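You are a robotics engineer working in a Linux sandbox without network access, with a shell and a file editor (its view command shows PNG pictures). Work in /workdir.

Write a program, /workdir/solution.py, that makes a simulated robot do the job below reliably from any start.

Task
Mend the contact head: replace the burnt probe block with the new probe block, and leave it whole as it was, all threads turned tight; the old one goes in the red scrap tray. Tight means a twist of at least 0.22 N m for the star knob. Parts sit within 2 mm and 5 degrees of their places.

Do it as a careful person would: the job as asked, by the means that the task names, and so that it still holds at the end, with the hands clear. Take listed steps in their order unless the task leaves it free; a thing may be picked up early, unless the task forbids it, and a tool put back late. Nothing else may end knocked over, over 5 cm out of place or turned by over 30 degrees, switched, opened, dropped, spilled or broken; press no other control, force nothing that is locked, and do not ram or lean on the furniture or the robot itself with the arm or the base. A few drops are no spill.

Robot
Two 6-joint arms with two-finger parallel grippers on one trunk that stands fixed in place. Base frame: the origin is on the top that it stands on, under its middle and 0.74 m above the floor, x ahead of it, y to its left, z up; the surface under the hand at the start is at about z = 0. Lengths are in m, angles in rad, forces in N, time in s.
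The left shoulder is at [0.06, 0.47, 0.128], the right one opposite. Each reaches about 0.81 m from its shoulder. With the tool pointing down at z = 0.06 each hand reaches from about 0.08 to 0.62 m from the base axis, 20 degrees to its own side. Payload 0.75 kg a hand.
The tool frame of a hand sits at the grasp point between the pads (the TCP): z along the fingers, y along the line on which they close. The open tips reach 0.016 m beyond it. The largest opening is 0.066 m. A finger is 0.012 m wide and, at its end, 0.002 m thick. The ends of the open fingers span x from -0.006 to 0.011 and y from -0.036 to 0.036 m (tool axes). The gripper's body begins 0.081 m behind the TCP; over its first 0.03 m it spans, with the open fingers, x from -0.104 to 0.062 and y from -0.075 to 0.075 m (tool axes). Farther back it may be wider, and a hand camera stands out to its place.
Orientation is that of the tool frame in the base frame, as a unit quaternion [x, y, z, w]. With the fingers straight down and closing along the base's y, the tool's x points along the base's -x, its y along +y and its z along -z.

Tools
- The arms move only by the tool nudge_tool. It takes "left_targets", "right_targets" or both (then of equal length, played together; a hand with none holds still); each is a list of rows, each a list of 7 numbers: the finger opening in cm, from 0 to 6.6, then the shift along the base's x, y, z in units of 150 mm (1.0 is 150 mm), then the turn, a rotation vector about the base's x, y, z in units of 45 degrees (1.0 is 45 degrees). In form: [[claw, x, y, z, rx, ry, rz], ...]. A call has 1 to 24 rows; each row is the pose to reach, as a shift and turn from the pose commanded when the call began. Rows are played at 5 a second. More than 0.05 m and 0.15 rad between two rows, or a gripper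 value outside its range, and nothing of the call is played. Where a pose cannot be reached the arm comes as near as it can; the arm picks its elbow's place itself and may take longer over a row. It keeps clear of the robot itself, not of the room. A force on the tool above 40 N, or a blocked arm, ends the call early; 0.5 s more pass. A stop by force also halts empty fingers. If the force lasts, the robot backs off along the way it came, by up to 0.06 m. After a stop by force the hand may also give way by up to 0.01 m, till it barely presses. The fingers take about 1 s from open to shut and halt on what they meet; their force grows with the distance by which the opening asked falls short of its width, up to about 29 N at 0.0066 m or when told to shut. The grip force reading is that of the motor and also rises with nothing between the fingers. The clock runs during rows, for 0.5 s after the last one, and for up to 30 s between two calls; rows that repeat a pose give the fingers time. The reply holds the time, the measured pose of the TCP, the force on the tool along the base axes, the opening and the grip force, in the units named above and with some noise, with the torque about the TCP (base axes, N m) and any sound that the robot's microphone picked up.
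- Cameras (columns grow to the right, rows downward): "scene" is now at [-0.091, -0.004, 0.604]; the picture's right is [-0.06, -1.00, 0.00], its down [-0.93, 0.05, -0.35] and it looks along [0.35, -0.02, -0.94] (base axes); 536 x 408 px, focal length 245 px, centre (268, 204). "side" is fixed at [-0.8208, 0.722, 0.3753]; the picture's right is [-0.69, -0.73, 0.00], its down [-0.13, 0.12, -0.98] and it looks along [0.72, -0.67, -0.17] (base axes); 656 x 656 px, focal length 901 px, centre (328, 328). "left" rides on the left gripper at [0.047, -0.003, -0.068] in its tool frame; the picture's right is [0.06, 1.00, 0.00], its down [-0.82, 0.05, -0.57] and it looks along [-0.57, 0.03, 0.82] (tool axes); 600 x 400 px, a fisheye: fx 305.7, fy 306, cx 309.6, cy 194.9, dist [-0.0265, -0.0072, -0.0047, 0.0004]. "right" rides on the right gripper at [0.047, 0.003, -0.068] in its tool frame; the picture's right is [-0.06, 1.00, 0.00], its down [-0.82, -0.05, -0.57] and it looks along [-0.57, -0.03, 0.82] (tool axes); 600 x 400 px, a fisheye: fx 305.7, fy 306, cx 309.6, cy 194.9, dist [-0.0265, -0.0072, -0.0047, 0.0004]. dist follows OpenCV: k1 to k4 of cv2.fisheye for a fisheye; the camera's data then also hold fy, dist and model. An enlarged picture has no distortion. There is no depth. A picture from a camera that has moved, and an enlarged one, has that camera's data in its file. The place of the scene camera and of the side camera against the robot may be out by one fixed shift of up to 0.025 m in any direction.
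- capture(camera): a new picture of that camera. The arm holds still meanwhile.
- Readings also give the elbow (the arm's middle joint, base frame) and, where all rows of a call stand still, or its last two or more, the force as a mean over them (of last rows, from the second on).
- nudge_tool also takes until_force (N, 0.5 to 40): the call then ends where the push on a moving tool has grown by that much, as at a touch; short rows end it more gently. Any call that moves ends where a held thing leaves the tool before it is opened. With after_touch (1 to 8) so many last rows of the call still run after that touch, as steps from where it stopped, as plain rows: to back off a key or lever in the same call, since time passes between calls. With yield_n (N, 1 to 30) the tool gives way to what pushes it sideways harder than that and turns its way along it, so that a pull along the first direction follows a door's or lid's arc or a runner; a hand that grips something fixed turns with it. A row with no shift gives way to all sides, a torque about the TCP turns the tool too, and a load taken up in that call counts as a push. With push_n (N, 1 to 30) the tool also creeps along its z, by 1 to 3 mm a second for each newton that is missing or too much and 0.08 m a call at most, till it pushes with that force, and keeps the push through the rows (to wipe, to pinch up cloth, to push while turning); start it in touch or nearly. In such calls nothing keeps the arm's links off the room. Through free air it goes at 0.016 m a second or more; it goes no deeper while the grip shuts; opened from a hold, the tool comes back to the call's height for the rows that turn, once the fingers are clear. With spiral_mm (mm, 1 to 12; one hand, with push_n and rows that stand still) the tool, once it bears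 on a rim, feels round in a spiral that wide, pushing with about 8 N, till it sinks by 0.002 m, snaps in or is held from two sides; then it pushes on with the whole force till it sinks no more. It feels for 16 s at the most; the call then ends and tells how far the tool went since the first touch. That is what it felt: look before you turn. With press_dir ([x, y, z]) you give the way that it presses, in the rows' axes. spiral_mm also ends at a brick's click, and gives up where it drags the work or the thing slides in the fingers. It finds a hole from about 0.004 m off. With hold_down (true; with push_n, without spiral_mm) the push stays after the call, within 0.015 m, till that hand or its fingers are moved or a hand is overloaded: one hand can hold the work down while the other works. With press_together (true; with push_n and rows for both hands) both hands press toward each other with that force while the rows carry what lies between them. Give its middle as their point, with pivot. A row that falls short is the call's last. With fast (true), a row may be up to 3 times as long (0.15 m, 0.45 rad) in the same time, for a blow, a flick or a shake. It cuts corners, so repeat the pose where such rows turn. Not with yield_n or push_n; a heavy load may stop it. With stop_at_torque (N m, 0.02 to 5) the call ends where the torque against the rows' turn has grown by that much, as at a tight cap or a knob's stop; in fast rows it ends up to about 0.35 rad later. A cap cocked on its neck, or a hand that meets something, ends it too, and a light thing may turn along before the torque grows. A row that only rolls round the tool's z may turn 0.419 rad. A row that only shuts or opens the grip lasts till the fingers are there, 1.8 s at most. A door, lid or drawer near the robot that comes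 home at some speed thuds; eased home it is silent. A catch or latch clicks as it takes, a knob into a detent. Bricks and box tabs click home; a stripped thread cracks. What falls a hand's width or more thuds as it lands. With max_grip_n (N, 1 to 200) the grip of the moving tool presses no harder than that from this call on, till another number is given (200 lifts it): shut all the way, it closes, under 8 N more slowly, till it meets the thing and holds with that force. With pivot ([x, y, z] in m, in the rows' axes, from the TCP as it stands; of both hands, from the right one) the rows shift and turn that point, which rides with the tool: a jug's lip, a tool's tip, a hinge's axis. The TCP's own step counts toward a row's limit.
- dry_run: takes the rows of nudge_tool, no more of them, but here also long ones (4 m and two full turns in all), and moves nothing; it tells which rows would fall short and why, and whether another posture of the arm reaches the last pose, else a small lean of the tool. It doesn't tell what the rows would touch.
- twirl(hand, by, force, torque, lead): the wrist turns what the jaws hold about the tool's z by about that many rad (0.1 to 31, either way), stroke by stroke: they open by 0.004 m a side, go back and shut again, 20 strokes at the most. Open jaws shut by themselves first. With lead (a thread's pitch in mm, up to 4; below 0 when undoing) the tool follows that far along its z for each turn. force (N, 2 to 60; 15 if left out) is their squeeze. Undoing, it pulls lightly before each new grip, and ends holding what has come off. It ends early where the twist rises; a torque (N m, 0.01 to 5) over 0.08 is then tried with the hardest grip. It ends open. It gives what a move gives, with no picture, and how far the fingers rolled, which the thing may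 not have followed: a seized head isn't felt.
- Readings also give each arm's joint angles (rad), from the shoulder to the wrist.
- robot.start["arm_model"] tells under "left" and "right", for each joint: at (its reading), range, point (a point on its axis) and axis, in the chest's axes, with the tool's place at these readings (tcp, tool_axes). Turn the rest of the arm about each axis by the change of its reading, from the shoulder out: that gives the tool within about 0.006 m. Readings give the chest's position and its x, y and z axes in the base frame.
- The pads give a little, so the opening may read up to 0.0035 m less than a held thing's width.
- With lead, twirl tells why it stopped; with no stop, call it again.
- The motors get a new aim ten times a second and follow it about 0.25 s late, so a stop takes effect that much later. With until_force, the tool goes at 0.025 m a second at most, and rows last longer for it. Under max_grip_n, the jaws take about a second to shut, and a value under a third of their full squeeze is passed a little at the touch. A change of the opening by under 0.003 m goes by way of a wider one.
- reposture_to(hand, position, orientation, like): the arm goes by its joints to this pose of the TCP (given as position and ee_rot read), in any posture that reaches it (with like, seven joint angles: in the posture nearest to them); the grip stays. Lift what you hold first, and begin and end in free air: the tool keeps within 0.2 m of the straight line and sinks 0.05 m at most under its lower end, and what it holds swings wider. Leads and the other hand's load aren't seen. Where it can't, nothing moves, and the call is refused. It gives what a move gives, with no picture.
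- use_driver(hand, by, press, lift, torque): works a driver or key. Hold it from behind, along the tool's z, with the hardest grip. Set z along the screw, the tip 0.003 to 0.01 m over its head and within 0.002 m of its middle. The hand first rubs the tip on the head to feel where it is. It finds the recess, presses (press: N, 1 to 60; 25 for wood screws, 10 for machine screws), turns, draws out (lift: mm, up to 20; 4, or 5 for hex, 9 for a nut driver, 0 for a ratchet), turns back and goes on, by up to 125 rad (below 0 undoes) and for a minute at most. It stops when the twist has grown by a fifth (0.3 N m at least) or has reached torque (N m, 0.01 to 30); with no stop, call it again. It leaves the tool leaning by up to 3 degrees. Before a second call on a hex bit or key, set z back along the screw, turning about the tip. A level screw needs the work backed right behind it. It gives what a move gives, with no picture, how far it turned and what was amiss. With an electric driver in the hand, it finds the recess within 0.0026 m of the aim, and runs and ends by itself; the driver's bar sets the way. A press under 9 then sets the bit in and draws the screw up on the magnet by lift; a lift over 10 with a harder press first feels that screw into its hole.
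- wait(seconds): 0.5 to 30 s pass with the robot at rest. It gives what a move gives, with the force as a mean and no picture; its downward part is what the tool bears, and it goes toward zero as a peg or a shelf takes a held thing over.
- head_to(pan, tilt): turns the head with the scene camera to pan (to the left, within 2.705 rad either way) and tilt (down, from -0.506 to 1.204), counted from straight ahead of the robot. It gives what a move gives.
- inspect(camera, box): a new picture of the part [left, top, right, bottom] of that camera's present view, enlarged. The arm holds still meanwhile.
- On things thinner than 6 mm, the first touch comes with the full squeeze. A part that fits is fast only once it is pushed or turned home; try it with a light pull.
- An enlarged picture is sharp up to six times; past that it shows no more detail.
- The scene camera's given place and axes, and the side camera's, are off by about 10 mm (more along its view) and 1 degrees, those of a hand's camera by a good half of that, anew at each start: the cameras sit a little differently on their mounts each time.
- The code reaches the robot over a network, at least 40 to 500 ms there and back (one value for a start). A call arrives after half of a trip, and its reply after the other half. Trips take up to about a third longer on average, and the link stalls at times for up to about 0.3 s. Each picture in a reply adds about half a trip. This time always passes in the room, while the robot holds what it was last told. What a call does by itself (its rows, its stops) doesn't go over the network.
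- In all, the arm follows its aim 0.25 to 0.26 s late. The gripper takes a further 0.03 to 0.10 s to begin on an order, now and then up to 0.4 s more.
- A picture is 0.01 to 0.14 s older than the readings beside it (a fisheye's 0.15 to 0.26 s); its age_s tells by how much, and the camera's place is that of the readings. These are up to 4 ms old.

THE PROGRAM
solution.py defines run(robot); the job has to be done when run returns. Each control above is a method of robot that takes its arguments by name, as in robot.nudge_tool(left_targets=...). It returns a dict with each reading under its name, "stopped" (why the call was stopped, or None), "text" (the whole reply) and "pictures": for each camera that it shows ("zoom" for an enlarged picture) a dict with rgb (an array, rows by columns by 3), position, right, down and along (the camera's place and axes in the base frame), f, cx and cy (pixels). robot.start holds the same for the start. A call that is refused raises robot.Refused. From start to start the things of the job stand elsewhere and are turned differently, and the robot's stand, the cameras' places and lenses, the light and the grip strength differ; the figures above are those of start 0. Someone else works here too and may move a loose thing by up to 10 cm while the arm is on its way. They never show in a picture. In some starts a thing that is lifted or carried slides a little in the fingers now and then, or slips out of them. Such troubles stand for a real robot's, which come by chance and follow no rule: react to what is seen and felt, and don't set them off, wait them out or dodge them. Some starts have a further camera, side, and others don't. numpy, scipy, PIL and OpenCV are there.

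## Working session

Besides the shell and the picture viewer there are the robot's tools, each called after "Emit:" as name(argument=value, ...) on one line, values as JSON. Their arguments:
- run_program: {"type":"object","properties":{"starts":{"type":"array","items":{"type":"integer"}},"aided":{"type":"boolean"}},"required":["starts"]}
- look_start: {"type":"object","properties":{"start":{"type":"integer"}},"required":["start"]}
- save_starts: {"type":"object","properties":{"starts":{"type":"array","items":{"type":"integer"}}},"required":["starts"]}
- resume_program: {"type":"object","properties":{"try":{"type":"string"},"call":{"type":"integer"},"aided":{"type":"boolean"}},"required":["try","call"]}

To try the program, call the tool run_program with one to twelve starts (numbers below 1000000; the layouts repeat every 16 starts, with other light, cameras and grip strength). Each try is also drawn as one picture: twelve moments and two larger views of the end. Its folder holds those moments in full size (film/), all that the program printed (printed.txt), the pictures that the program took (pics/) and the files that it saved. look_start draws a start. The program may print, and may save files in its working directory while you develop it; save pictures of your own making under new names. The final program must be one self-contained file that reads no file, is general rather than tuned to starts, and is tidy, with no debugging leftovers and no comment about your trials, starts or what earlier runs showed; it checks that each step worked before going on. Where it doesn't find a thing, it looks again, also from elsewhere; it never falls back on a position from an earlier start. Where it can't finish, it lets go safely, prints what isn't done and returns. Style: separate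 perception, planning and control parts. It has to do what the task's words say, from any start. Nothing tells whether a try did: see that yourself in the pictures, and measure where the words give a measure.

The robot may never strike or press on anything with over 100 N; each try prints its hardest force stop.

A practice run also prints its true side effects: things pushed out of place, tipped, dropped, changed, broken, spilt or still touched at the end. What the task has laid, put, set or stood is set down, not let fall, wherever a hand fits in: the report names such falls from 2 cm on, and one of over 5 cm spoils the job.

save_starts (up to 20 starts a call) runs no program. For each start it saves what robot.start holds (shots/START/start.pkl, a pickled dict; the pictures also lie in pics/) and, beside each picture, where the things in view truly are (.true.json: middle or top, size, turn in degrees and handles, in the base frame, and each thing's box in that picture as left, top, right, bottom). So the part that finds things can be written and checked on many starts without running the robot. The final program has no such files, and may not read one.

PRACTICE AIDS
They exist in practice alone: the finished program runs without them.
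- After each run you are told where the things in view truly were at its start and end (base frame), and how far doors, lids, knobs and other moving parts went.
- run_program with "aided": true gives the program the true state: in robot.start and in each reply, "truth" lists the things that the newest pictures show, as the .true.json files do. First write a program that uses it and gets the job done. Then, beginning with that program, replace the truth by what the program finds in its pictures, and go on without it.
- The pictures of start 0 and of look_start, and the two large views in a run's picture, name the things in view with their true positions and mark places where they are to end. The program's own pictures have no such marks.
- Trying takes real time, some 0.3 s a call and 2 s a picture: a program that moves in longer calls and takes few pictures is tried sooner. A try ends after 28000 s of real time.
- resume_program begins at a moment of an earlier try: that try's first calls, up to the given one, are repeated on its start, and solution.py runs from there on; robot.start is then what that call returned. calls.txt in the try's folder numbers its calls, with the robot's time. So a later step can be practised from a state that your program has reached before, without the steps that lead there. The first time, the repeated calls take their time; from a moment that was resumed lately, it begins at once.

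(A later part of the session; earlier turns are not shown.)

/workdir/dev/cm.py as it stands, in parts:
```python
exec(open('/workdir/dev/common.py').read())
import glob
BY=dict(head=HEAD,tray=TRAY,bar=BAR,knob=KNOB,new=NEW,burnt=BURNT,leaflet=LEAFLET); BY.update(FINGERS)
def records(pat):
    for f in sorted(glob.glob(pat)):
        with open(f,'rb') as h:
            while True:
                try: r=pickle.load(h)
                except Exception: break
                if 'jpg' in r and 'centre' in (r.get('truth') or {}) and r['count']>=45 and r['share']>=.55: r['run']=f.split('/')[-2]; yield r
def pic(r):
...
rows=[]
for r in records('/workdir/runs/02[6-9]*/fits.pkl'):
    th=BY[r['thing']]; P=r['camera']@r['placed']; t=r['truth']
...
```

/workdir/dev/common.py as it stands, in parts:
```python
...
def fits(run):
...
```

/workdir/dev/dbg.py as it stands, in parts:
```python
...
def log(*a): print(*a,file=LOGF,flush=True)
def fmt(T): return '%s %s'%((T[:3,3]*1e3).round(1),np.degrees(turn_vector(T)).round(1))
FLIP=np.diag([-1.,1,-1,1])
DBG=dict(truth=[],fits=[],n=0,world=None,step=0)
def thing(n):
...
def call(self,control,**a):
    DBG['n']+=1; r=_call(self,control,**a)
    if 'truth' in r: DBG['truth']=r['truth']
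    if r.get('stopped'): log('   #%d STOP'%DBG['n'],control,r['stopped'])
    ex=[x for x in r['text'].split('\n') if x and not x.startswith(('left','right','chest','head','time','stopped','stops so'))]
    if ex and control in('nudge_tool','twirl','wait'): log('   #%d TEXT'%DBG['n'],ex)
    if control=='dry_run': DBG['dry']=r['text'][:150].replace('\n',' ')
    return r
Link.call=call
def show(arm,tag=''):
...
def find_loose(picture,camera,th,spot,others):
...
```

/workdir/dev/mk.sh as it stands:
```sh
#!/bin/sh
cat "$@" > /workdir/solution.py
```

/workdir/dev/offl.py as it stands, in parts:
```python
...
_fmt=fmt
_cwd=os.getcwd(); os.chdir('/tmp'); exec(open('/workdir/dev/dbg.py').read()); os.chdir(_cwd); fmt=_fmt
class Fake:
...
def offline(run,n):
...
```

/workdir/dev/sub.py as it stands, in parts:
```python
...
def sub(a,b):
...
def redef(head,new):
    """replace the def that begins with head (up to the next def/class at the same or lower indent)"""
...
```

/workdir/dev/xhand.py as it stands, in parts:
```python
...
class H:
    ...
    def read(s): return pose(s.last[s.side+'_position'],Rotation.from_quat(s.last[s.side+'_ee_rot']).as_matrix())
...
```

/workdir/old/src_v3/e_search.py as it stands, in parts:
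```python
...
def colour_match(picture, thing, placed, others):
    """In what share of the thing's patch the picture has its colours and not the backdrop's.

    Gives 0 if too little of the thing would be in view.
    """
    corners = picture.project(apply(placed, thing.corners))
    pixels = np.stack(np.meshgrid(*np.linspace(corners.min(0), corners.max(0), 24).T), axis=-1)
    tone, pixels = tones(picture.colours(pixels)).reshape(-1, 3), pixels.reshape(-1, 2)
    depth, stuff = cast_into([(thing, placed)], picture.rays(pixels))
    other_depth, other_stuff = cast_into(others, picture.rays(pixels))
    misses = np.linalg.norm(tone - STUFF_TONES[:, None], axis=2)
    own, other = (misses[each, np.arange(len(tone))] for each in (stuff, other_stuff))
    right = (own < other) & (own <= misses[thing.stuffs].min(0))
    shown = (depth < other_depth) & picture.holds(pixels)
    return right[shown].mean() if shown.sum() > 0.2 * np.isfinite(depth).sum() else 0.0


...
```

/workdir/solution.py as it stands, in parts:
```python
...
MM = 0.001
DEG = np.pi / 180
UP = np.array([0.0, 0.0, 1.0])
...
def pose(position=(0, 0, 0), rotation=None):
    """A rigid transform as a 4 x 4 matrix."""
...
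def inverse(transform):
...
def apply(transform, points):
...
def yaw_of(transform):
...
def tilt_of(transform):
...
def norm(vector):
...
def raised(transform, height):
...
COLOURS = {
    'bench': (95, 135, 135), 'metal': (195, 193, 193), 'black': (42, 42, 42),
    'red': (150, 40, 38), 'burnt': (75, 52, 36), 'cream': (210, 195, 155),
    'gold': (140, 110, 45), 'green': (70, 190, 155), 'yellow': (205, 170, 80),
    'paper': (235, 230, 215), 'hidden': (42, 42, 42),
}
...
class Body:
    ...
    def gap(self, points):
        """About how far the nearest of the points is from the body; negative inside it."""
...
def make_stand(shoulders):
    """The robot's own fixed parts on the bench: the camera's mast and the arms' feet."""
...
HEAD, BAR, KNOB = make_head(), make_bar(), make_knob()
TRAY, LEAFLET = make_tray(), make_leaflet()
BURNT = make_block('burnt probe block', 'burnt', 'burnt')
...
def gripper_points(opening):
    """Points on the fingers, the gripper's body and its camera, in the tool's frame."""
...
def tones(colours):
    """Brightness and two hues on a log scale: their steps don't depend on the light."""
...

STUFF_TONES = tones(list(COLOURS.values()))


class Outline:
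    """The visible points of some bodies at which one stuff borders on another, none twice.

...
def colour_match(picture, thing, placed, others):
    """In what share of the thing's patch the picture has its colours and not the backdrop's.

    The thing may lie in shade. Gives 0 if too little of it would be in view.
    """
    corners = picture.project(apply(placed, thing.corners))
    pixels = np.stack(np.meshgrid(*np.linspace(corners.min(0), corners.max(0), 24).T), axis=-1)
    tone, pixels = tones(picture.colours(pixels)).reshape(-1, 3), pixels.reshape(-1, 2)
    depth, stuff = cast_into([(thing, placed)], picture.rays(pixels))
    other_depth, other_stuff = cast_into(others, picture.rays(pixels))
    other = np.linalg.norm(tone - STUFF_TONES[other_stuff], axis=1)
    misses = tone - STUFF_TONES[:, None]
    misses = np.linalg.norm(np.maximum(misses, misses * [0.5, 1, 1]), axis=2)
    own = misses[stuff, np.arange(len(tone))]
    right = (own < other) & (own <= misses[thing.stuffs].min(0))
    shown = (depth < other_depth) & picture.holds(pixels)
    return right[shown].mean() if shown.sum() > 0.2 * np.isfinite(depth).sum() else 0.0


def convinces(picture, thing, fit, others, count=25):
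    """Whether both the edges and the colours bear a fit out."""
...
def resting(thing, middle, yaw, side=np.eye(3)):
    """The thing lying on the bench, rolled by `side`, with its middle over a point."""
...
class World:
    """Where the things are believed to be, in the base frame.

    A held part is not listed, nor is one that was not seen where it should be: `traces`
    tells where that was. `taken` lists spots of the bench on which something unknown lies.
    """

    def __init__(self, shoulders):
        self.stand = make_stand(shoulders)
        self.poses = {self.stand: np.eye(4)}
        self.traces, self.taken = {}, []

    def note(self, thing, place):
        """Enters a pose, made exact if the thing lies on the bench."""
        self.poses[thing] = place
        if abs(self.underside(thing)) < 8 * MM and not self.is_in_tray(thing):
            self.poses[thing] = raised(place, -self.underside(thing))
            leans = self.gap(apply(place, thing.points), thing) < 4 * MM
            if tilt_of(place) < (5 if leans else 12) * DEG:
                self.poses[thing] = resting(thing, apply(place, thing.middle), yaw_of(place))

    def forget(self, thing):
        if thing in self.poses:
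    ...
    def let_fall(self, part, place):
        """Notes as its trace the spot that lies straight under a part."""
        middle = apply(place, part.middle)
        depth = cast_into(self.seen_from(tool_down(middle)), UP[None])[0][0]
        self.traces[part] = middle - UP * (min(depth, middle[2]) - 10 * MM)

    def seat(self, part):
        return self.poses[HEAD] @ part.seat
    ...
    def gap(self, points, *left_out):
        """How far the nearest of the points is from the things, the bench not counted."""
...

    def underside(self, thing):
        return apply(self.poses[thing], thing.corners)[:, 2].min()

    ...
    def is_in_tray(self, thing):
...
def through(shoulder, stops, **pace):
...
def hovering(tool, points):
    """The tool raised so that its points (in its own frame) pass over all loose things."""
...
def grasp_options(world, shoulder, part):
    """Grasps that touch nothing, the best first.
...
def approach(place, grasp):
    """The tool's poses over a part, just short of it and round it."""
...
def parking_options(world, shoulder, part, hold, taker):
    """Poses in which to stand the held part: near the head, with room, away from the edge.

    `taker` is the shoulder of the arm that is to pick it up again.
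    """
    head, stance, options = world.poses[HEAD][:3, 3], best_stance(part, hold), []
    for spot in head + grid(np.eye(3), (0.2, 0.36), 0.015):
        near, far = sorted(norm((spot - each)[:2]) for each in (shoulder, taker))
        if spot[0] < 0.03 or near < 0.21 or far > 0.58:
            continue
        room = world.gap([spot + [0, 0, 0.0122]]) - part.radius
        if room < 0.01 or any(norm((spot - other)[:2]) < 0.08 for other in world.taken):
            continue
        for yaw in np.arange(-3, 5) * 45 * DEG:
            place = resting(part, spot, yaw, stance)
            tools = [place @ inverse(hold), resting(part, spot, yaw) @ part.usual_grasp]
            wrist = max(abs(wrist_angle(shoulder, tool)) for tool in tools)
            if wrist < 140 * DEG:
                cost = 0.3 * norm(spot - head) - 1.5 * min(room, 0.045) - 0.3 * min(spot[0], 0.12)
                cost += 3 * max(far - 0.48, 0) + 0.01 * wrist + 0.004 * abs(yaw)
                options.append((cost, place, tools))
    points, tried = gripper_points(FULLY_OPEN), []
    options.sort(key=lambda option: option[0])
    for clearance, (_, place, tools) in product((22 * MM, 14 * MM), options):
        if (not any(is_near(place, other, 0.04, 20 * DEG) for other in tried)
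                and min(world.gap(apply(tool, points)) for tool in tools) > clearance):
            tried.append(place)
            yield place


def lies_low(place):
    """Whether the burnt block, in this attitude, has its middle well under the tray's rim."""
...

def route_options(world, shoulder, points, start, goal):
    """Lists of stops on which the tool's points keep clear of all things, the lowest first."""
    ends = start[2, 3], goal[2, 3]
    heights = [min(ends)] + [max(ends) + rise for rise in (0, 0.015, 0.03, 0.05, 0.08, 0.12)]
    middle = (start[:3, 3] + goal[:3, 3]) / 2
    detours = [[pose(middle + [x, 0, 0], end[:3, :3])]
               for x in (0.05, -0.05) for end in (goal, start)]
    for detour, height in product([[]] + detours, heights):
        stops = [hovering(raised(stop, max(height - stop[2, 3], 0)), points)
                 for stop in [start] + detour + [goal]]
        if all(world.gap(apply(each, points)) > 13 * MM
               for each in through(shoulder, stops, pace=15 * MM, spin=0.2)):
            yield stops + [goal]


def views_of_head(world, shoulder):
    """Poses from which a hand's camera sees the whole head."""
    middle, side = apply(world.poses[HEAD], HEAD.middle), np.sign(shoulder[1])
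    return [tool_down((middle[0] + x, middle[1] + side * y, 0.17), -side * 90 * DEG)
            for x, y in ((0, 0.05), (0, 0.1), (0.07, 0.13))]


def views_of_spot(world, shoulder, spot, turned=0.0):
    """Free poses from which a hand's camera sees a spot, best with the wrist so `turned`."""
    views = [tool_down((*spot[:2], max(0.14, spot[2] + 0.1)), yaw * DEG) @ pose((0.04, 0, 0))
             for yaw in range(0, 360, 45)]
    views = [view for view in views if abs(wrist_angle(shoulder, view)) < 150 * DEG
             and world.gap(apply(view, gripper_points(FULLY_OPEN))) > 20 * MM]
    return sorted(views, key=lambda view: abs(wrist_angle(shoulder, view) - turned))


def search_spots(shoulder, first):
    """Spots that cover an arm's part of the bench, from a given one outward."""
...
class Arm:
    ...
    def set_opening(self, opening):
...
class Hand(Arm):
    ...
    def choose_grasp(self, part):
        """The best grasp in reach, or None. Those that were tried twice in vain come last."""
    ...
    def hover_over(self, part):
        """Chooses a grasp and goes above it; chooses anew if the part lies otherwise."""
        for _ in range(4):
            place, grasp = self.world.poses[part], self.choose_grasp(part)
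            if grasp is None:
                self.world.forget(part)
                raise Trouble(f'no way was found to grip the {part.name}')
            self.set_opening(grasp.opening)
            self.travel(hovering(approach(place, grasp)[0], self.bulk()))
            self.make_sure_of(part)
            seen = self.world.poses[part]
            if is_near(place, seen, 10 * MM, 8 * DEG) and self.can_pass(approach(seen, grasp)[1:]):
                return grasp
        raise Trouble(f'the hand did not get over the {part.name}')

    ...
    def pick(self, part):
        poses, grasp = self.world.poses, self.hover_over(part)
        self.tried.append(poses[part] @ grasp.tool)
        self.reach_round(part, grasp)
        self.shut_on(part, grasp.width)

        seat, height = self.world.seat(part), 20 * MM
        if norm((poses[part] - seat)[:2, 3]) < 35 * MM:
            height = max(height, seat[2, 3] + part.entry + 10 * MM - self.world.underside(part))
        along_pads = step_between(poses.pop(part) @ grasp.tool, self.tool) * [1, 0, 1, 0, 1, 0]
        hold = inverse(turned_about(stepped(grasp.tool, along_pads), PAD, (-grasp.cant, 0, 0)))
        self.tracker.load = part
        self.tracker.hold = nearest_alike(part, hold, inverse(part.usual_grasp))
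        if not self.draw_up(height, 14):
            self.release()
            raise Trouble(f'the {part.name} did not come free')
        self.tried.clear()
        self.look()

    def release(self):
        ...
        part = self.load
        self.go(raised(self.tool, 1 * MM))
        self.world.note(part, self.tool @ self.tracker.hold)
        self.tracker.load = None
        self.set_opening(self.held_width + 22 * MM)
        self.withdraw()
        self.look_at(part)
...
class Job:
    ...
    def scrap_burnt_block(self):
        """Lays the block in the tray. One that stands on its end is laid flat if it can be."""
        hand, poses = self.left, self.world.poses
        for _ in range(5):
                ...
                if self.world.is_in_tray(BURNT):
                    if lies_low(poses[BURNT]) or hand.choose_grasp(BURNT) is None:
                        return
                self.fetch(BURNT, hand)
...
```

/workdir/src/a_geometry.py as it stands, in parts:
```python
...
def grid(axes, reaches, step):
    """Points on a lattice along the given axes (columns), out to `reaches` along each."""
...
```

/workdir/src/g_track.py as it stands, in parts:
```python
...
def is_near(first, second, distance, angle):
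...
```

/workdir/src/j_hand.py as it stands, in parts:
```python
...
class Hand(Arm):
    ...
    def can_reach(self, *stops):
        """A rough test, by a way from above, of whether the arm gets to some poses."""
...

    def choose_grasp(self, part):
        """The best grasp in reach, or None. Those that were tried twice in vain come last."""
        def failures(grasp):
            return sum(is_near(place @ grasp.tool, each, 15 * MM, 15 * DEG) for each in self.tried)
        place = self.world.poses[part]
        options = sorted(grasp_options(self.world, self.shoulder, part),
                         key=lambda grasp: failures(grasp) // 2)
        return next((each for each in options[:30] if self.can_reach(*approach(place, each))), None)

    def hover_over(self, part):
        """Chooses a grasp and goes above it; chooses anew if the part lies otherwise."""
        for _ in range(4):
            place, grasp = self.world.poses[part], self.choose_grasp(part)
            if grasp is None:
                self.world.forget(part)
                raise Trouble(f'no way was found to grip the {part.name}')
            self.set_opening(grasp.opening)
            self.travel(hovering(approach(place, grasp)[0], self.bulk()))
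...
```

```bash
cd /workdir; cp solution.py /tmp/sol_before.py; python3 - <<'E'
exec(open('/workdir/dev/sub.py').read())
sub('''STUFF_TONES = tones(list(COLOURS.values()))
''','''STUFF_TONES = tones(list(COLOURS.values()))
# In shade, or seen at a slant, a stuff loses some of its own colour and takes on the bench's.
SHADED_TONES = tones([own * np.array(list(COLOURS.values())) + tint * np.array(COLOURS['bench'])
                      for own, tint in ((1, 0), (0.57, 0.07), (0.25, 0.13), (0.35, 0.25))])
''')
sub('''    The thing may lie in shade. Gives 0 if too little of it would be in view.
''','''    Gives 0 if too little of the thing would be in view.
''')
sub('''    misses = tone - STUFF_TONES[:, None]
    misses = np.linalg.norm(np.maximum(misses, misses * [0.5, 1, 1]), axis=2)
''','''    misses = np.linalg.norm(tone - SHADED_TONES[:, :, None], axis=3).min(0)
''')
redef('    def note(self','''
    def note(self, thing, place):
        """Enters a pose, made exact if the thing lies on the bench."""
        self.poses[thing] = place
        leans = self.gap(apply(place, thing.points), thing) < 4 * MM
        if abs(self.underside(thing)) < (8 if leans else 16) * MM and not self.is_in_tray(thing):
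            self.poses[thing] = raised(place, -self.underside(thing))
            if tilt_of(place) < (5 if leans else 12) * DEG:
                self.poses[thing] = resting(thing, apply(place, thing.middle), yaw_of(place))
''')
sub('''    tells where that was. `taken` lists spots of the bench on which something unknown lies.
''','''    tells where that was. `fallen` holds the parts that slipped and were not set down since.
    `taken` lists spots of the bench on which something unknown lies.
''')
sub('''        self.traces, self.taken = {}, []
''','''        self.traces, self.fallen, self.taken = {}, set(), []
''')
sub('''        self.traces[part] = middle - UP * (min(depth, middle[2]) - 10 * MM)
''','''        self.traces[part] = middle - UP * (min(depth, middle[2]) - 10 * MM)
        self.fallen.add(part)
''')
sub('''    def underside(self, thing):
''','''    def from_leaflet(self, points):
        """Points in the leaflet's frame, or far in front of it if none was seen."""
        return apply(inverse(self.poses.get(LEAFLET, pose((2, 0, 0)))), points)

    def underside(self, thing):
''')
sub('''        self.world.note(part, self.tool @ self.tracker.hold)
        self.tracker.load = None
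''','''        self.world.note(part, self.tool @ self.tracker.hold)
        self.world.fallen.discard(part)
        self.tracker.load = None
''')
sub('''        """Lays the block in the tray. One that stands on its end is laid flat if it can be."""
''','''        """Lays the block in the tray; anew, if it can, one that fell in or stands on its end."""
''')
sub('''                    if lies_low(poses[BURNT]) or hand.choose_grasp(BURNT) is None:
''','''                    laid = lies_low(poses[BURNT]) and BURNT not in self.world.fallen
                    if laid or len(hand.tried) > 3 or hand.choose_grasp(BURNT) is None:
''')
sub('''        self.tried.append(poses[part] @ grasp.tool)
''','')
sub('''            self.set_opening(grasp.opening)
''','''            self.tried.append(place @ grasp.tool)
            self.set_opening(grasp.opening)
''')
sub('''                cost += 3 * max(far - 0.48, 0) + 0.01 * wrist + 0.004 * abs(yaw)
''','''                cost += 3 * max(far - 0.48, 0) + max(world.from_leaflet(spot)[0] + 0.07, 0)
                cost += 0.01 * wrist + 0.004 * abs(yaw)
''')
sub('''    """Poses in which to stand the held part: near the head, with room, away from the edge.
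''','''    """Where to stand the held part: near the head, with room, away from edge and leaflet.
''')
redef('def route_options','''
def route_options(world, shoulder, points, start, goal):
    """Lists of stops on which the tool's points keep clear of all things, low ones first.

    The leaflet is tall and its place less well known: it gets a wide berth if there is room.
    """
    def swept(*stops):
        poses = [stops[0]] + through(shoulder, stops, pace=15 * MM, spin=0.2)
        return np.vstack([apply(each, points) for each in poses])

    def berth(*stops):
        return LEAFLET.gap(world.from_leaflet(swept(*stops)))

    low, high = sorted((start[2, 3], goal[2, 3]))
    middle, tight = (start[:3, 3] + goal[:3, 3]) / 2, []
    enough = min(30 * MM, berth(start) - 4 * MM, berth(goal) - 4 * MM)
    for rise, aside in sorted(product((-0.01, 0, 0.015, 0.03, 0.05, 0.08, 0.12),
                                      (0, -0.05, 0.05, -0.1)),
                              key=lambda way: way[0] + 0.8 * abs(way[1])):
        for end in (goal, start) if aside else (goal,):
            detour = [pose(middle + [aside, 0, 0], end[:3, :3])] if aside else []
            height = low if rise < 0 else high + rise
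            stops = [hovering(raised(stop, max(height - stop[2, 3], 0)), points)
                     for stop in (start, *detour, goal)]
            if world.gap(swept(*stops), LEAFLET) > 13 * MM:
                room = berth(start, *stops, goal)
                if room > enough:
                    yield stops + [goal]
                elif room > min(enough, 5 * MM):
                    tight.append((room, stops + [goal]))
    yield from (stops for _, stops in sorted(tight, key=lambda route: -route[0]))
''')
s=open('/workdir/dev/dbg.py').read()
s=s.replace("    if 'truth' in r: DBG['truth']=r['truth']\n","""    if 'truth' in r: DBG['truth']=r['truth']
    for nm in ('leaflet','red scrap tray'):
        t=thing(nm)
        if t and 'centre' in t:
            c=np.array(t['centre'])*1e3; o=DBG.setdefault(nm,c)
            if norm(c-o)>2.5: log('   #%d MOVED'%DBG['n'],nm,c-o); DBG[nm]=c
""")
open('/workdir/dev/dbg.py','w').write(s)
E
dev/mk.sh src/*.py; python3 /tmp/t.py; cat > /tmp/t2.py <<'E'
exec(open('/workdir/dev/offl.py').read())
import time
job=offline('029_start47',252); w=job.world; sh=job.right.shoulder; w.poses.pop(BAR); w.fallen=set()
for p in islice(parking_options(w,sh,BAR,inverse(BAR.usual_grasp),sh),3): print(fmt(p))
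job=offline('029_start47',490); w=job.world; h=job.right
for g in grasp_options(w,sh,BAR)[:6]:
    goal=hovering(approach(w.poses[BAR],g)[0],gripper_points(g.opening)); t=time.time()
    R=list(islice(route_options(w,sh,gripper_points(g.opening),h.tool,goal),10)); print(fmt(goal@FLIP),len(R),'%.1fs'%(time.time()-t),R and [(s[:3,3]*1e3).round() for s in R[0]])
E
python3 /tmp/t2.py
```

```text
head [126.3 -69.7   0. ] [-0.   -0.   -0.34] leaf [267.5  85.3   7.3] [-0.56  1.85 -9.51] mid [0.3384 0.075  0.1376]
[ 218.4 -322.5    0. ] [  0.   0. -45.]
[ 216.3 -321.7    0. ] [0. 0. 0.]
[ 219.3 -324.7    0. ] [  0.   0. -90.]
[ 354.2 -178.8   65.3] [  3.48  11.66 -33.15] 10 0.2s [array([ 173., -207.,  139.]), array([ 354., -179.,   65.]), array([ 354., -179.,   65.])]
[ 370.3 -189.4   59. ] [  0.     0.   -33.27] 10 0.1s [array([ 173., -207.,  139.]), array([ 370., -189.,   59.]), array([ 370., -189.,   59.])]
[ 361.9 -183.9   69.1] [  6.97  23.32 -32.78] 0 0.5s []
[ 375.5 -192.8   59.9] [  3.48  11.66 -33.15] 0 0.5s []
[ 370.9 -189.8   69.5] [ 10.45  34.97 -32.16] 10 0.5s [array([ 173., -207.,  219.]), array([ 222., -198.,  219.]), array([ 371., -190.,  219.]), array([ 371., -190.,   70.])]
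[ 365.5 -186.2   74.2] [ 45.66 -13.65 140.54] 0 0.5s []
```

```bash
cd /workdir; python3 - <<'E'
exec(open('/workdir/dev/sub.py').read())
sub('''    for rise, aside in sorted(product((-0.01, 0, 0.015, 0.03, 0.05, 0.08, 0.12),
                                      (0, -0.05, 0.05, -0.1)),
                              key=lambda way: way[0] + 0.8 * abs(way[1])):
        for end in (goal, start) if aside else (goal,):
            detour = [pose(middle + [aside, 0, 0], end[:3, :3])] if aside else []
            height = low if rise < 0 else high + rise
            stops = [hovering(raised(stop, max(height - stop[2, 3], 0)), points)
                     for stop in (start, *detour, goal)]
            if world.gap(swept(*stops), LEAFLET) > 13 * MM:
                room = berth(start, *stops, goal)
                if room > enough:
                    yield stops + [goal]
                elif room > min(enough, 5 * MM):
                    tight.append((room, stops + [goal]))
''','''    detours = [(0, [])] + [(norm(aside), [pose(middle + aside, end[:3, :3])])
                           for aside in grid(np.eye(3), (0.12, 0.12), 0.06) for end in (goal, start)
                           if 0 < norm(aside) < 0.15]
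    heights = [(-0.01, low)] + [(rise, high + rise) for rise in (0, 0.015, 0.03, 0.05, 0.08, 0.12)]
    ways = sorted(product(detours, heights), key=lambda way: way[0][0] + way[1][0])
    for (_, detour), (_, height) in ways:
        stops = [hovering(raised(stop, max(height - stop[2, 3], 0)), points)
                 for stop in (start, *detour, goal)]
        room = berth(start, *stops, goal)
        if room > min(enough, 5 * MM) and world.gap(swept(*stops), LEAFLET) > 13 * MM:
            if room > enough:
                yield stops + [goal]
            else:
                tight.append((room, stops + [goal]))
''')
redef('    def choose_grasp','''
    def choose_grasp(self, part):
        """The best grasp in reach, or None. Those that were tried twice in vain come last."""
        def failures(grasp):
            return sum(is_near(place @ grasp.tool, each, 15 * MM, 15 * DEG) for each in self.tried)

        def has_a_way(grasp):
            stops, points = approach(place, grasp), gripper_points(grasp.opening)
            above = hovering(stops[0], points)
            return (self.can_reach(*stops)
                    and any(route_options(self.world, self.shoulder, points, self.tool, above)))

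        place = self.world.poses[part]
        options = sorted(grasp_options(self.world, self.shoulder, part),
                         key=lambda grasp: failures(grasp) // 2)
        return next(filter(has_a_way, options[:30]), None)
''')
E
dev/mk.sh src/*.py; python3 /tmp/t.py;python3 /tmp/t2.py
```

```text
head [126.3 -69.7   0. ] [-0.   -0.   -0.34] leaf [267.5  85.3   7.3] [-0.56  1.85 -9.51] mid [0.3384 0.075  0.1376]
['[ 307.4 -233.    60. ] [ 0.    0.   44.98]', '[ 216.9 -271.3   76. ] [ 0.    0.   44.98]', '[126.3 -69.7 114. ] [ 0.   -0.   89.66]', '[126.3 -69.7 114. ] [ 0.   -0.   89.66]']
  gap 5.1 at [ 289.3 -240.7   63.2] [ 0.    0.   44.98] [-0.104  0.035 -0.13 ]
  gap -0.0 at [ 307.4 -233.    45.4] [ 0.    0.   44.98] [-0.104  0.035 -0.13 ]
['[ 307.4 -233.    60. ] [ 0.    0.   44.98]', '[ 276.9 -271.3   76. ] [ 0.    0.   44.98]', '[126.3 -69.7 114. ] [ 0.   -0.   89.66]', '[126.3 -69.7 114. ] [ 0.   -0.   89.66]']
  gap 5.0 at [ 230.5 -209.3   87.7] [-0.    0.   58.73] [-0.104 -0.035 -0.081]
  gap -0.0 at [ 307.4 -233.    45.4] [ 0.    0.   44.98] [-0.104  0.035 -0.13 ]
['[ 307.4 -233.    60. ] [ 0.    0.   44.98]', '[ 156.9 -271.3   76. ] [ 0.    0.   44.98]', '[126.3 -69.7 114. ] [ 0.   -0.   89.66]', '[126.3 -69.7 114. ] [ 0.   -0.   89.66]']
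  gap 3.5 at [ 288.6 -237.8   62. ] [ 0.    0.   44.98] [-0.104  0.035 -0.13 ]
  gap -0.0 at [ 307.4 -233.    45.4] [ 0.    0.   44.98] [-0.104  0.035 -0.13 ]
[ 218.4 -322.5    0. ] [  0.   0. -45.]
[ 216.3 -321.7    0. ] [0. 0. 0.]
[ 219.3 -324.7    0. ] [  0.   0. -90.]
[ 354.2 -178.8   65.3] [  3.48  11.66 -33.15] 10 0.1s [array([ 173., -207.,  139.]), array([ 354., -179.,   65.]), array([ 354., -179.,   65.])]
[ 370.3 -189.4   59. ] [  0.     0.   -33.27] 10 0.1s [array([ 173., -207.,  139.]), array([ 370., -189.,   59.]), array([ 370., -189.,   59.])]
[ 361.9 -183.9   69.1] [  6.97  23.32 -32.78] 10 0.9s [array([ 173., -207.,  139.]), array([ 327., -315.,  104.]), array([ 362., -184.,   69.]), array([ 362., -184.,   69.])]
[ 375.5 -192.8   59.9] [  3.48  11.66 -33.15] 10 0.9s [array([ 173., -207.,  139.]), array([ 334., -320.,   99.]), array([ 375., -193.,   60.]), array([ 375., -193.,   60.])]
[ 370.9 -189.8   69.5] [ 10.45  34.97 -32.16] 10 1.7s [array([ 173., -207.,  139.]), array([ 272., -318.,  104.]), array([ 371., -190.,   70.]), array([ 371., -190.,   70.])]
[ 365.5 -186.2   74.2] [ 45.66 -13.65 140.54] 10 0.9s [array([ 173., -207.,  139.]), array([ 329., -257.,  107.]), array([ 365., -186.,   74.]), array([ 365., -186.,   74.])]
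```

```bash
cd /workdir; head -12 dev/common.py; cp solution.py /tmp/sol_after.py; cat > dev/fl.py <<'E'
import sys,pickle,glob
exec(open(sys.argv[1]).read())
src=open('/workdir/dev/cm.py').read(); exec(src[src.index('import glob'):src.index('def cm2')].replace(" and r['count']>=45 and r['share']>=.55",""))
stand=make_stand([np.array([.06,.47,.128]),np.array([.06,-.47,.128])]); seen=set()
for r in records('/workdir/runs/02[6-9]*/fits.pkl'):
    t=r['truth']; key=(r['run'],r['thing'],tuple(np.round(t['centre'],2)),r['camera'][2,3]>.4)
    if r['thing']=='tray' or key in seen or norm((r['spot']-t['centre'])[:2])>.05 or (r['thing']=='new' and r['n']<14): continue
    seen.add(key); th=BY[r['thing']]; o=[(BY[n],T) for n,T in r['others']]+[(stand,T) for T in r['stand']]; p=pic(r)
    f=find_loose(p,r['camera'],th,r['spot'],o); P=r['camera']@f.placed
    d=norm((apply(P,th.middle)-t['centre'])[:2]); dt=abs(tilt_of(P)/DEG-t['tilt'])
    if th is BAR: dt=min(dt,abs(180-tilt_of(P)/DEG-t['tilt']))
    print(r['run'],r['n'],r['thing'],'ok' if d<.025 and dt<15 else 'bad',convinces(p,th,f,o,45),flush=True)
E
(OMP_NUM_THREADS=1 python3 dev/fl.py /tmp/sol_before.py > /tmp/fl_before.txt 2>&1 &) ; (OMP_NUM_THREADS=1 python3 dev/fl.py /tmp/sol_after.py > /tmp/fl_after.txt 2>&1 &); dev/mk.sh src/*.py dev/dbg.py dev/drop.py
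```

```text
import json,glob,pickle,sys,time
for f in sorted(glob.glob('/workdir/src/*.py')): exec(compile(open(f).read(),f,'exec'))
np.set_printoptions(precision=4,suppress=True,linewidth=170)
sys.path.insert(0,'/workdir')
from mont import mont
def load(path):
    path=path[:-4] if path.endswith('.png') else path
    d=json.load(open(path+'.json')); d['rgb']=cv2.imread(path+'.png')[:,:,::-1].copy(); return Picture(d)
def draw(pic,members,placed,others=(),im=None,scale=1):
    if im is None: im=cv2.resize(pic.rgb[:,:,::-1].copy(),None,fx=scale,fy=scale,interpolation=cv2.INTER_CUBIC)
    o=Outline(pic,members,placed,others)
    if len(o.points)==0: return im
```

Emit:
run_program(starts=[41,47,49,51,52,53,54,55], aided=true)

```text
start 41: the program ran to its end; ended at 1019 s after 929 calls; force stops 0; side effects: none; picture: runs/030_start41/film.png
truly, at the start (base frame, m): new probe block middle [0.066, -0.182, 0.017], turned 173.0 degrees; clamp bar middle [0.18, -0.077, 0.054], turned -90.0 degrees; star knob middle [0.18, -0.074, 0.073], turned -90.0 degrees; burnt probe block middle [0.18, -0.022, 0.051], turned -90.0 degrees; scrap tray top [0.175, 0.2, 0.004], turned -90.0 degrees; leaflet middle [0.424, -0.177, 0.133], turned -96.0 degrees; red scrap tray middle [0.175, 0.2, 0.018], turned -90.0 degrees
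truly, at the end (base frame, m): new probe block middle [0.18, -0.022, 0.051], turned -90.0 degrees; clamp bar middle [0.18, -0.077, 0.054], turned -90.0 degrees; star knob middle [0.18, -0.074, 0.072], turned 145.0 degrees; burnt probe block middle [0.15, 0.231, 0.021], turned 103.0 degrees; scrap tray top [0.174, 0.2, 0.004], turned -90.0 degrees; leaflet middle [0.424, -0.177, 0.133], turned -96.0 degrees; red scrap tray middle [0.174, 0.2, 0.018], turned -90.0 degrees
the star knob slipped out of the fingers
the clamp bar slipped out of the fingers
the burnt probe block slipped out of the fingers
the new probe block slipped out of the fingers
the clamp bar slipped out of the fingers
the star knob slipped out of the fingers
the star knob is tight at about 0.46 N m
the contact head is mended

start 47: the program ran to its end; ended at 1156 s after 861 calls; force stops 1, the hardest at 52 N; side effects: none; picture: runs/030_start47/film.png
truly, at the start (base frame, m): new probe block middle [0.171, -0.224, 0.017], turned -87.0 degrees; clamp bar middle [0.13, -0.077, 0.054], turned -90.0 degrees; star knob middle [0.13, -0.074, 0.073], turned -90.0 degrees; burnt probe block middle [0.13, -0.022, 0.051], turned -90.0 degrees; scrap tray top [0.125, 0.2, 0.004], turned -90.0 degrees; leaflet middle [0.365, 0.068, 0.133], turned -98.0 degrees; red scrap tray middle [0.125, 0.2, 0.018], turned -90.0 degrees
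truly, at the end (base frame, m): new probe block middle [0.13, -0.022, 0.051], turned -90.0 degrees; clamp bar middle [0.13, -0.077, 0.054], turned -90.0 degrees; star knob middle [0.13, -0.074, 0.072], turned -11.0 degrees; burnt probe block middle [0.128, 0.204, 0.021], turned -167.0 degrees; scrap tray top [0.125, 0.2, 0.004], turned -90.0 degrees; red scrap tray middle [0.125, 0.2, 0.018], turned -90.0 degrees; leaflet middle [0.365, 0.068, 0.133], turned -98.0 degrees
the star knob slipped out of the fingers
the right arm was stopped: stopped in row 2 (right hand): the force on the tool passed its limit at 52 N (the readings are from after the stop); the commanded pose is now the measured one
the burnt probe block slipped out of the fingers
the new probe block slipped out of the fingers
the clamp bar slipped out of the fingers
the star knob is tight at about 0.48 N m
the contact head is mended

start 49: the program ran to its end; ended at 1134 s after 710 calls; force stops 0; side effects: none; picture: runs/030_start49/film.png
truly, at the start (base frame, m): new probe block middle [0.116, -0.343, 0.017], turned 132.0 degrees; clamp bar middle [0.13, -0.077, 0.054], turned -90.0 degrees; star knob middle [0.13, -0.074, 0.073], turned -90.0 degrees; burnt probe block middle [0.13, -0.022, 0.051], turned -90.0 degrees; scrap tray top [0.125, 0.2, 0.004], turned -90.0 degrees; leaflet middle [0.406, 0.054, 0.133], turned -95.0 degrees
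truly, at the end (base frame, m): new probe block middle [0.13, -0.022, 0.051], turned -90.0 degrees; clamp bar middle [0.13, -0.077, 0.054], turned -90.0 degrees; star knob middle [0.13, -0.074, 0.072], turned -10.0 degrees; burnt probe block middle [0.085, 0.214, 0.021], turned 87.0 degrees; scrap tray top [0.123, 0.2, 0.004], turned -90.0 degrees; red scrap tray middle [0.123, 0.2, 0.018], turned -90.0 degrees; leaflet middle [0.406, 0.054, 0.133], turned -95.0 degrees
the clamp bar slipped out of the fingers
the burnt probe block slipped out of the fingers
the new probe block slipped out of the fingers
the star knob slipped out of the fingers
the star knob is tight at about 0.48 N m
the contact head is mended

start 51: the program ran to its end; ended at 1225 s after 920 calls; force stops 0; side effects: none; picture: runs/030_start51/film.png
truly, at the start (base frame, m): new probe block middle [0.068, -0.131, 0.017], turned -171.0 degrees; clamp bar middle [0.13, -0.027, 0.054], turned -90.0 degrees; star knob middle [0.13, -0.024, 0.073], turned -90.0 degrees; burnt probe block middle [0.13, 0.028, 0.051], turned -90.0 degrees; scrap tray top [0.125, 0.25, 0.004], turned -90.0 degrees; leaflet middle [0.346, -0.005, 0.133], turned -86.0 degrees; red scrap tray middle [0.125, 0.25, 0.018], turned -90.0 degrees
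truly, at the end (base frame, m): new probe block middle [0.13, 0.028, 0.051], turned -90.0 degrees; clamp bar middle [0.13, -0.027, 0.054], turned -90.0 degrees; star knob middle [0.13, -0.024, 0.072], turned -148.0 degrees; burnt probe block middle [0.126, 0.249, 0.021], turned -89.0 degrees; scrap tray top [0.125, 0.25, 0.004], turned -90.0 degrees; red scrap tray middle [0.125, 0.25, 0.018], turned -90.0 degrees; leaflet middle [0.346, -0.005, 0.133], turned -86.0 degrees
the star knob slipped out of the fingers
the clamp bar slipped out of the fingers
the new probe block slipped out of the fingers
the star knob slipped out of the fingers
the star knob is tight at about 0.42 N m
the contact head is mended

start 52: the program ran to its end; ended at 1586 s after 1556 calls; force stops 0; side effects: none; picture: runs/030_start52/film.png
truly, at the start (base frame, m): new probe block middle [0.154, -0.125, 0.017], turned 175.0 degrees; clamp bar middle [0.18, -0.027, 0.054], turned -90.0 degrees; star knob middle [0.18, -0.024, 0.073], turned -90.0 degrees; burnt probe block middle [0.18, 0.028, 0.051], turned -90.0 degrees; scrap tray top [0.175, 0.25, 0.004], turned -90.0 degrees; leaflet middle [0.501, -0.021, 0.133], turned -96.0 degrees; red scrap tray middle [0.175, 0.25, 0.018], turned -90.0 degrees
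truly, at the end (base frame, m): new probe block middle [0.18, 0.028, 0.051], turned -90.0 degrees; clamp bar middle [0.18, -0.027, 0.054], turned -90.0 degrees; star knob middle [0.18, -0.024, 0.072], turned -66.0 degrees; burnt probe block middle [0.178, 0.251, 0.021], turned -88.0 degrees; scrap tray top [0.175, 0.25, 0.004], turned -90.0 degrees; red scrap tray middle [0.175, 0.25, 0.018], turned -90.0 degrees
the star knob slipped out of the fingers
the clamp bar slipped out of the fingers
the new probe block slipped out of the fingers
the new probe block is not where it was
the new probe block slipped out of the fingers
the new probe block slipped out of the fingers
the clamp bar slipped out of the fingers
the star knob is not where it was
no way was found to grip the star knob
the star knob is tight at about 0.42 N m
the contact head is mended

start 53: the program ran to its end; ended at 962 s after 914 calls; force stops 0; side effects: none; picture: runs/030_start53/film.png
truly, at the start (base frame, m): new probe block middle [0.163, -0.257, 0.017], turned -5.0 degrees; clamp bar middle [0.18, -0.077, 0.054], turned -90.0 degrees; star knob middle [0.18, -0.074, 0.073], turned -90.0 degrees; burnt probe block middle [0.18, -0.022, 0.051], turned -90.0 degrees; scrap tray top [0.175, 0.2, 0.004], turned -90.0 degrees; leaflet middle [0.47, -0.019, 0.133], turned -94.0 degrees; red scrap tray middle [0.175, 0.2, 0.018], turned -90.0 degrees
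truly, at the end (base frame, m): new probe block middle [0.18, -0.022, 0.051], turned -90.0 degrees; clamp bar middle [0.18, -0.077, 0.054], turned -90.0 degrees; star knob middle [0.18, -0.074, 0.072], turned -21.0 degrees; burnt probe block middle [0.175, 0.204, 0.021], turned 91.0 degrees; scrap tray top [0.175, 0.2, 0.004], turned -90.0 degrees; red scrap tray middle [0.175, 0.2, 0.018], turned -90.0 degrees
the clamp bar slipped out of the fingers
the burnt probe block slipped out of the fingers
the new probe block slipped out of the fingers
the clamp bar slipped out of the fingers
the star knob is tight at about 0.45 N m
the contact head is mended

start 54: the program ran to its end; ended at 964 s after 882 calls; force stops 0; side effects: none; picture: runs/030_start54/film.png
truly, at the start (base frame, m): new probe block middle [0.304, -0.006, 0.017], turned -12.0 degrees; clamp bar middle [0.18, -0.077, 0.054], turned -90.0 degrees; star knob middle [0.18, -0.074, 0.073], turned -90.0 degrees; burnt probe block middle [0.18, -0.022, 0.051], turned -90.0 degrees; scrap tray top [0.175, 0.2, 0.004], turned -90.0 degrees; leaflet middle [0.483, -0.122, 0.133], turned -87.0 degrees; red scrap tray middle [0.175, 0.2, 0.018], turned -90.0 degrees
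truly, at the end (base frame, m): new probe block middle [0.18, -0.022, 0.051], turned -90.0 degrees; clamp bar middle [0.18, -0.077, 0.054], turned -90.0 degrees; star knob middle [0.18, -0.074, 0.072], turned -9.0 degrees; burnt probe block middle [0.175, 0.22, 0.021], turned 131.0 degrees; scrap tray top [0.174, 0.22, 0.004], turned -90.0 degrees; red scrap tray middle [0.174, 0.22, 0.018], turned -90.0 degrees; leaflet middle [0.483, -0.122, 0.133], turned -87.0 degrees
the burnt probe block slipped out of the fingers
the clamp bar slipped out of the fingers
the star knob slipped out of the fingers
the star knob is tight at about 0.48 N m
the contact head is mended

start 55: the program ran to its end; ended at 720 s after 552 calls; force stops 0; side effects: none; picture: runs/030_start55/film.png
truly, at the start (base frame, m): new probe block middle [0.055, -0.232, 0.017], turned -66.0 degrees; clamp bar middle [0.18, -0.077, 0.054], turned -90.0 degrees; star knob middle [0.18, -0.074, 0.073], turned -90.0 degrees; burnt probe block middle [0.18, -0.022, 0.051], turned -90.0 degrees; scrap tray top [0.175, 0.2, 0.004], turned -90.0 degrees; leaflet middle [0.449, -0.127, 0.133], turned -77.0 degrees; red scrap tray middle [0.175, 0.2, 0.018], turned -90.0 degrees
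truly, at the end (base frame, m): new probe block middle [0.18, -0.022, 0.051], turned -90.0 degrees; clamp bar middle [0.344, -0.178, 0.006], turned -82.0 degrees; star knob middle [0.166, -0.209, 0.013], turned 149.0 degrees; burnt probe block middle [0.176, 0.212, 0.021], turned 79.0 degrees; scrap tray top [0.175, 0.221, 0.004], turned -90.0 degrees; red scrap tray middle [0.175, 0.221, 0.018], turned -90.0 degrees; leaflet middle [0.45, -0.127, 0.133], turned -77.0 degrees
the star knob slipped out of the fingers
the burnt probe block slipped out of the fingers
the clamp bar slipped out of the fingers
no way was found to grip the clamp bar
no way was found to grip the clamp bar
no way was found to grip the clamp bar
no way was found to grip the clamp bar
no way was found to grip the clamp bar
no way was found to grip the clamp bar
no way was found to grip the clamp bar
not done: put on the clamp bar; screw on the star knob; check the head
```

```bash
cd /workdir; for f in before after; do awk '{print $4,$5}' /tmp/fl_$f.txt | sort | uniq -c | tr '\n' ';'; echo; done; diff /tmp/fl_before.txt /tmp/fl_after.txt | grep '^[<>]' | head -20; grep -H "MOVED" runs/030*/log.txt | cut -c6-100; grep -B9 -A3 "passed its limit" runs/030_start47/log.txt | head -14| sed 's/  */ /g; s/\[ /[/g; s/ \]/]/g' | cut -c1-190; for r in 42 41 47 49 51 52 53 54; do grep "sight bar True" runs/030_start$r/log.txt 2>/dev/null| awk '{print $NF}' | uniq | tr '\n' ' '; echo -n '| '; done
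```

```text
      2 bad False;     10 bad True;      6 ok False;    245 ok True;
      2 bad False;     10 bad True;    251 ok True;
< 028_start41 227 bar ok False
> 028_start41 227 bar ok True
< 029_start44 223 bar ok False
< 029_start44 228 bar ok False
> 029_start44 223 bar ok True
> 029_start44 228 bar ok True
< 029_start49 517 bar ok False
< 029_start49 524 bar ok False
> 029_start49 517 bar ok True
> 029_start49 524 bar ok True
< 029_start49 1493 knob ok False
> 029_start49 1493 knob ok True
030_start54/log.txt:   #295 MOVED red scrap tray [-1. 21.  0.]
030_start55/log.txt:   #322 MOVED red scrap tray [ 0. 19.  0.]
#184 travel [3.1 -3.4 128.4] [-0.4 -0.3 73.2] F[-0.2 -2.8 -0.6] w48.1 g0 true [130. -74. 80.] y-137 t0
 #185 sight head True 0.99 333 tool [0.3 -0.3 0.2] [-0. -0.1 -0.1] 
 #185 sight knob True 0.86 99 tool [0.1 0.1 -0.] [0. 0. -0.] at [-0.1 0.1 66.8] [0.1 0.7 43.5] true [130. -74. 80.] y-137 t0
 #189 sight head True 1.00 287 tool [-0.1 -0.5 0.1] [-0.1 0. 0.1] 
 #189 sight knob True 0.95 87 tool [0. 0.1 -0.] [0. 0. -0.] at [-0.1 0.1 67.1] [0. 0.6 43.2] true [130. -74. 80.] y-137 t0
#193 shut_on [0.2 0. 92.8] [-0.1 0.2 -47.] F[0.6 6.5 0.] w30.2 g33 true [130. -74. 80.] y-137 t0
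#195 stroke=-0.142 [-1. -4.5 96.2] [2.5 -0.4 72.9] F[-0.5 -1.7 -0.7] w47.7 g0 true [130. -74. 80.] y-103 t0
#199 shut_on [-0.5 1. 94.3] [0. 0.4 -47.4] F[-1.3 2.9 0.2] w34.4 g33 true [130. -74. 80.] y-103 t0
#201 stroke=-0.327 [-28.1 -14.9 95.6] [1.5 3.5 74.] F[-14.8 -21.8 10.2] w46.2 g0 true [130. -74. 80.] y-102 t0
 #202 STOP nudge_tool stopped in row 2 (right hand): the force on the tool passed its limit at 52 N (the readings are from after the stop); the commanded pose is now the measured one
#202 TROUBLE the right arm was stopped: stopped in row 2 (right hand): the force on the tool passed its limit at 52 N (the readings are from after the stop); the commanded pose is now the me
#204 SNAP step 1
#204 >> take_off star knob t=350 real=442
#204 >> undo t=350 real=442
| t0 t90 t180 t90 t0 | t0 | t0 t24 t0 | t0 t180 t90 t0 | t0 t180 t90 t0 | t0 t180 t90 t0 | t0 | 
```

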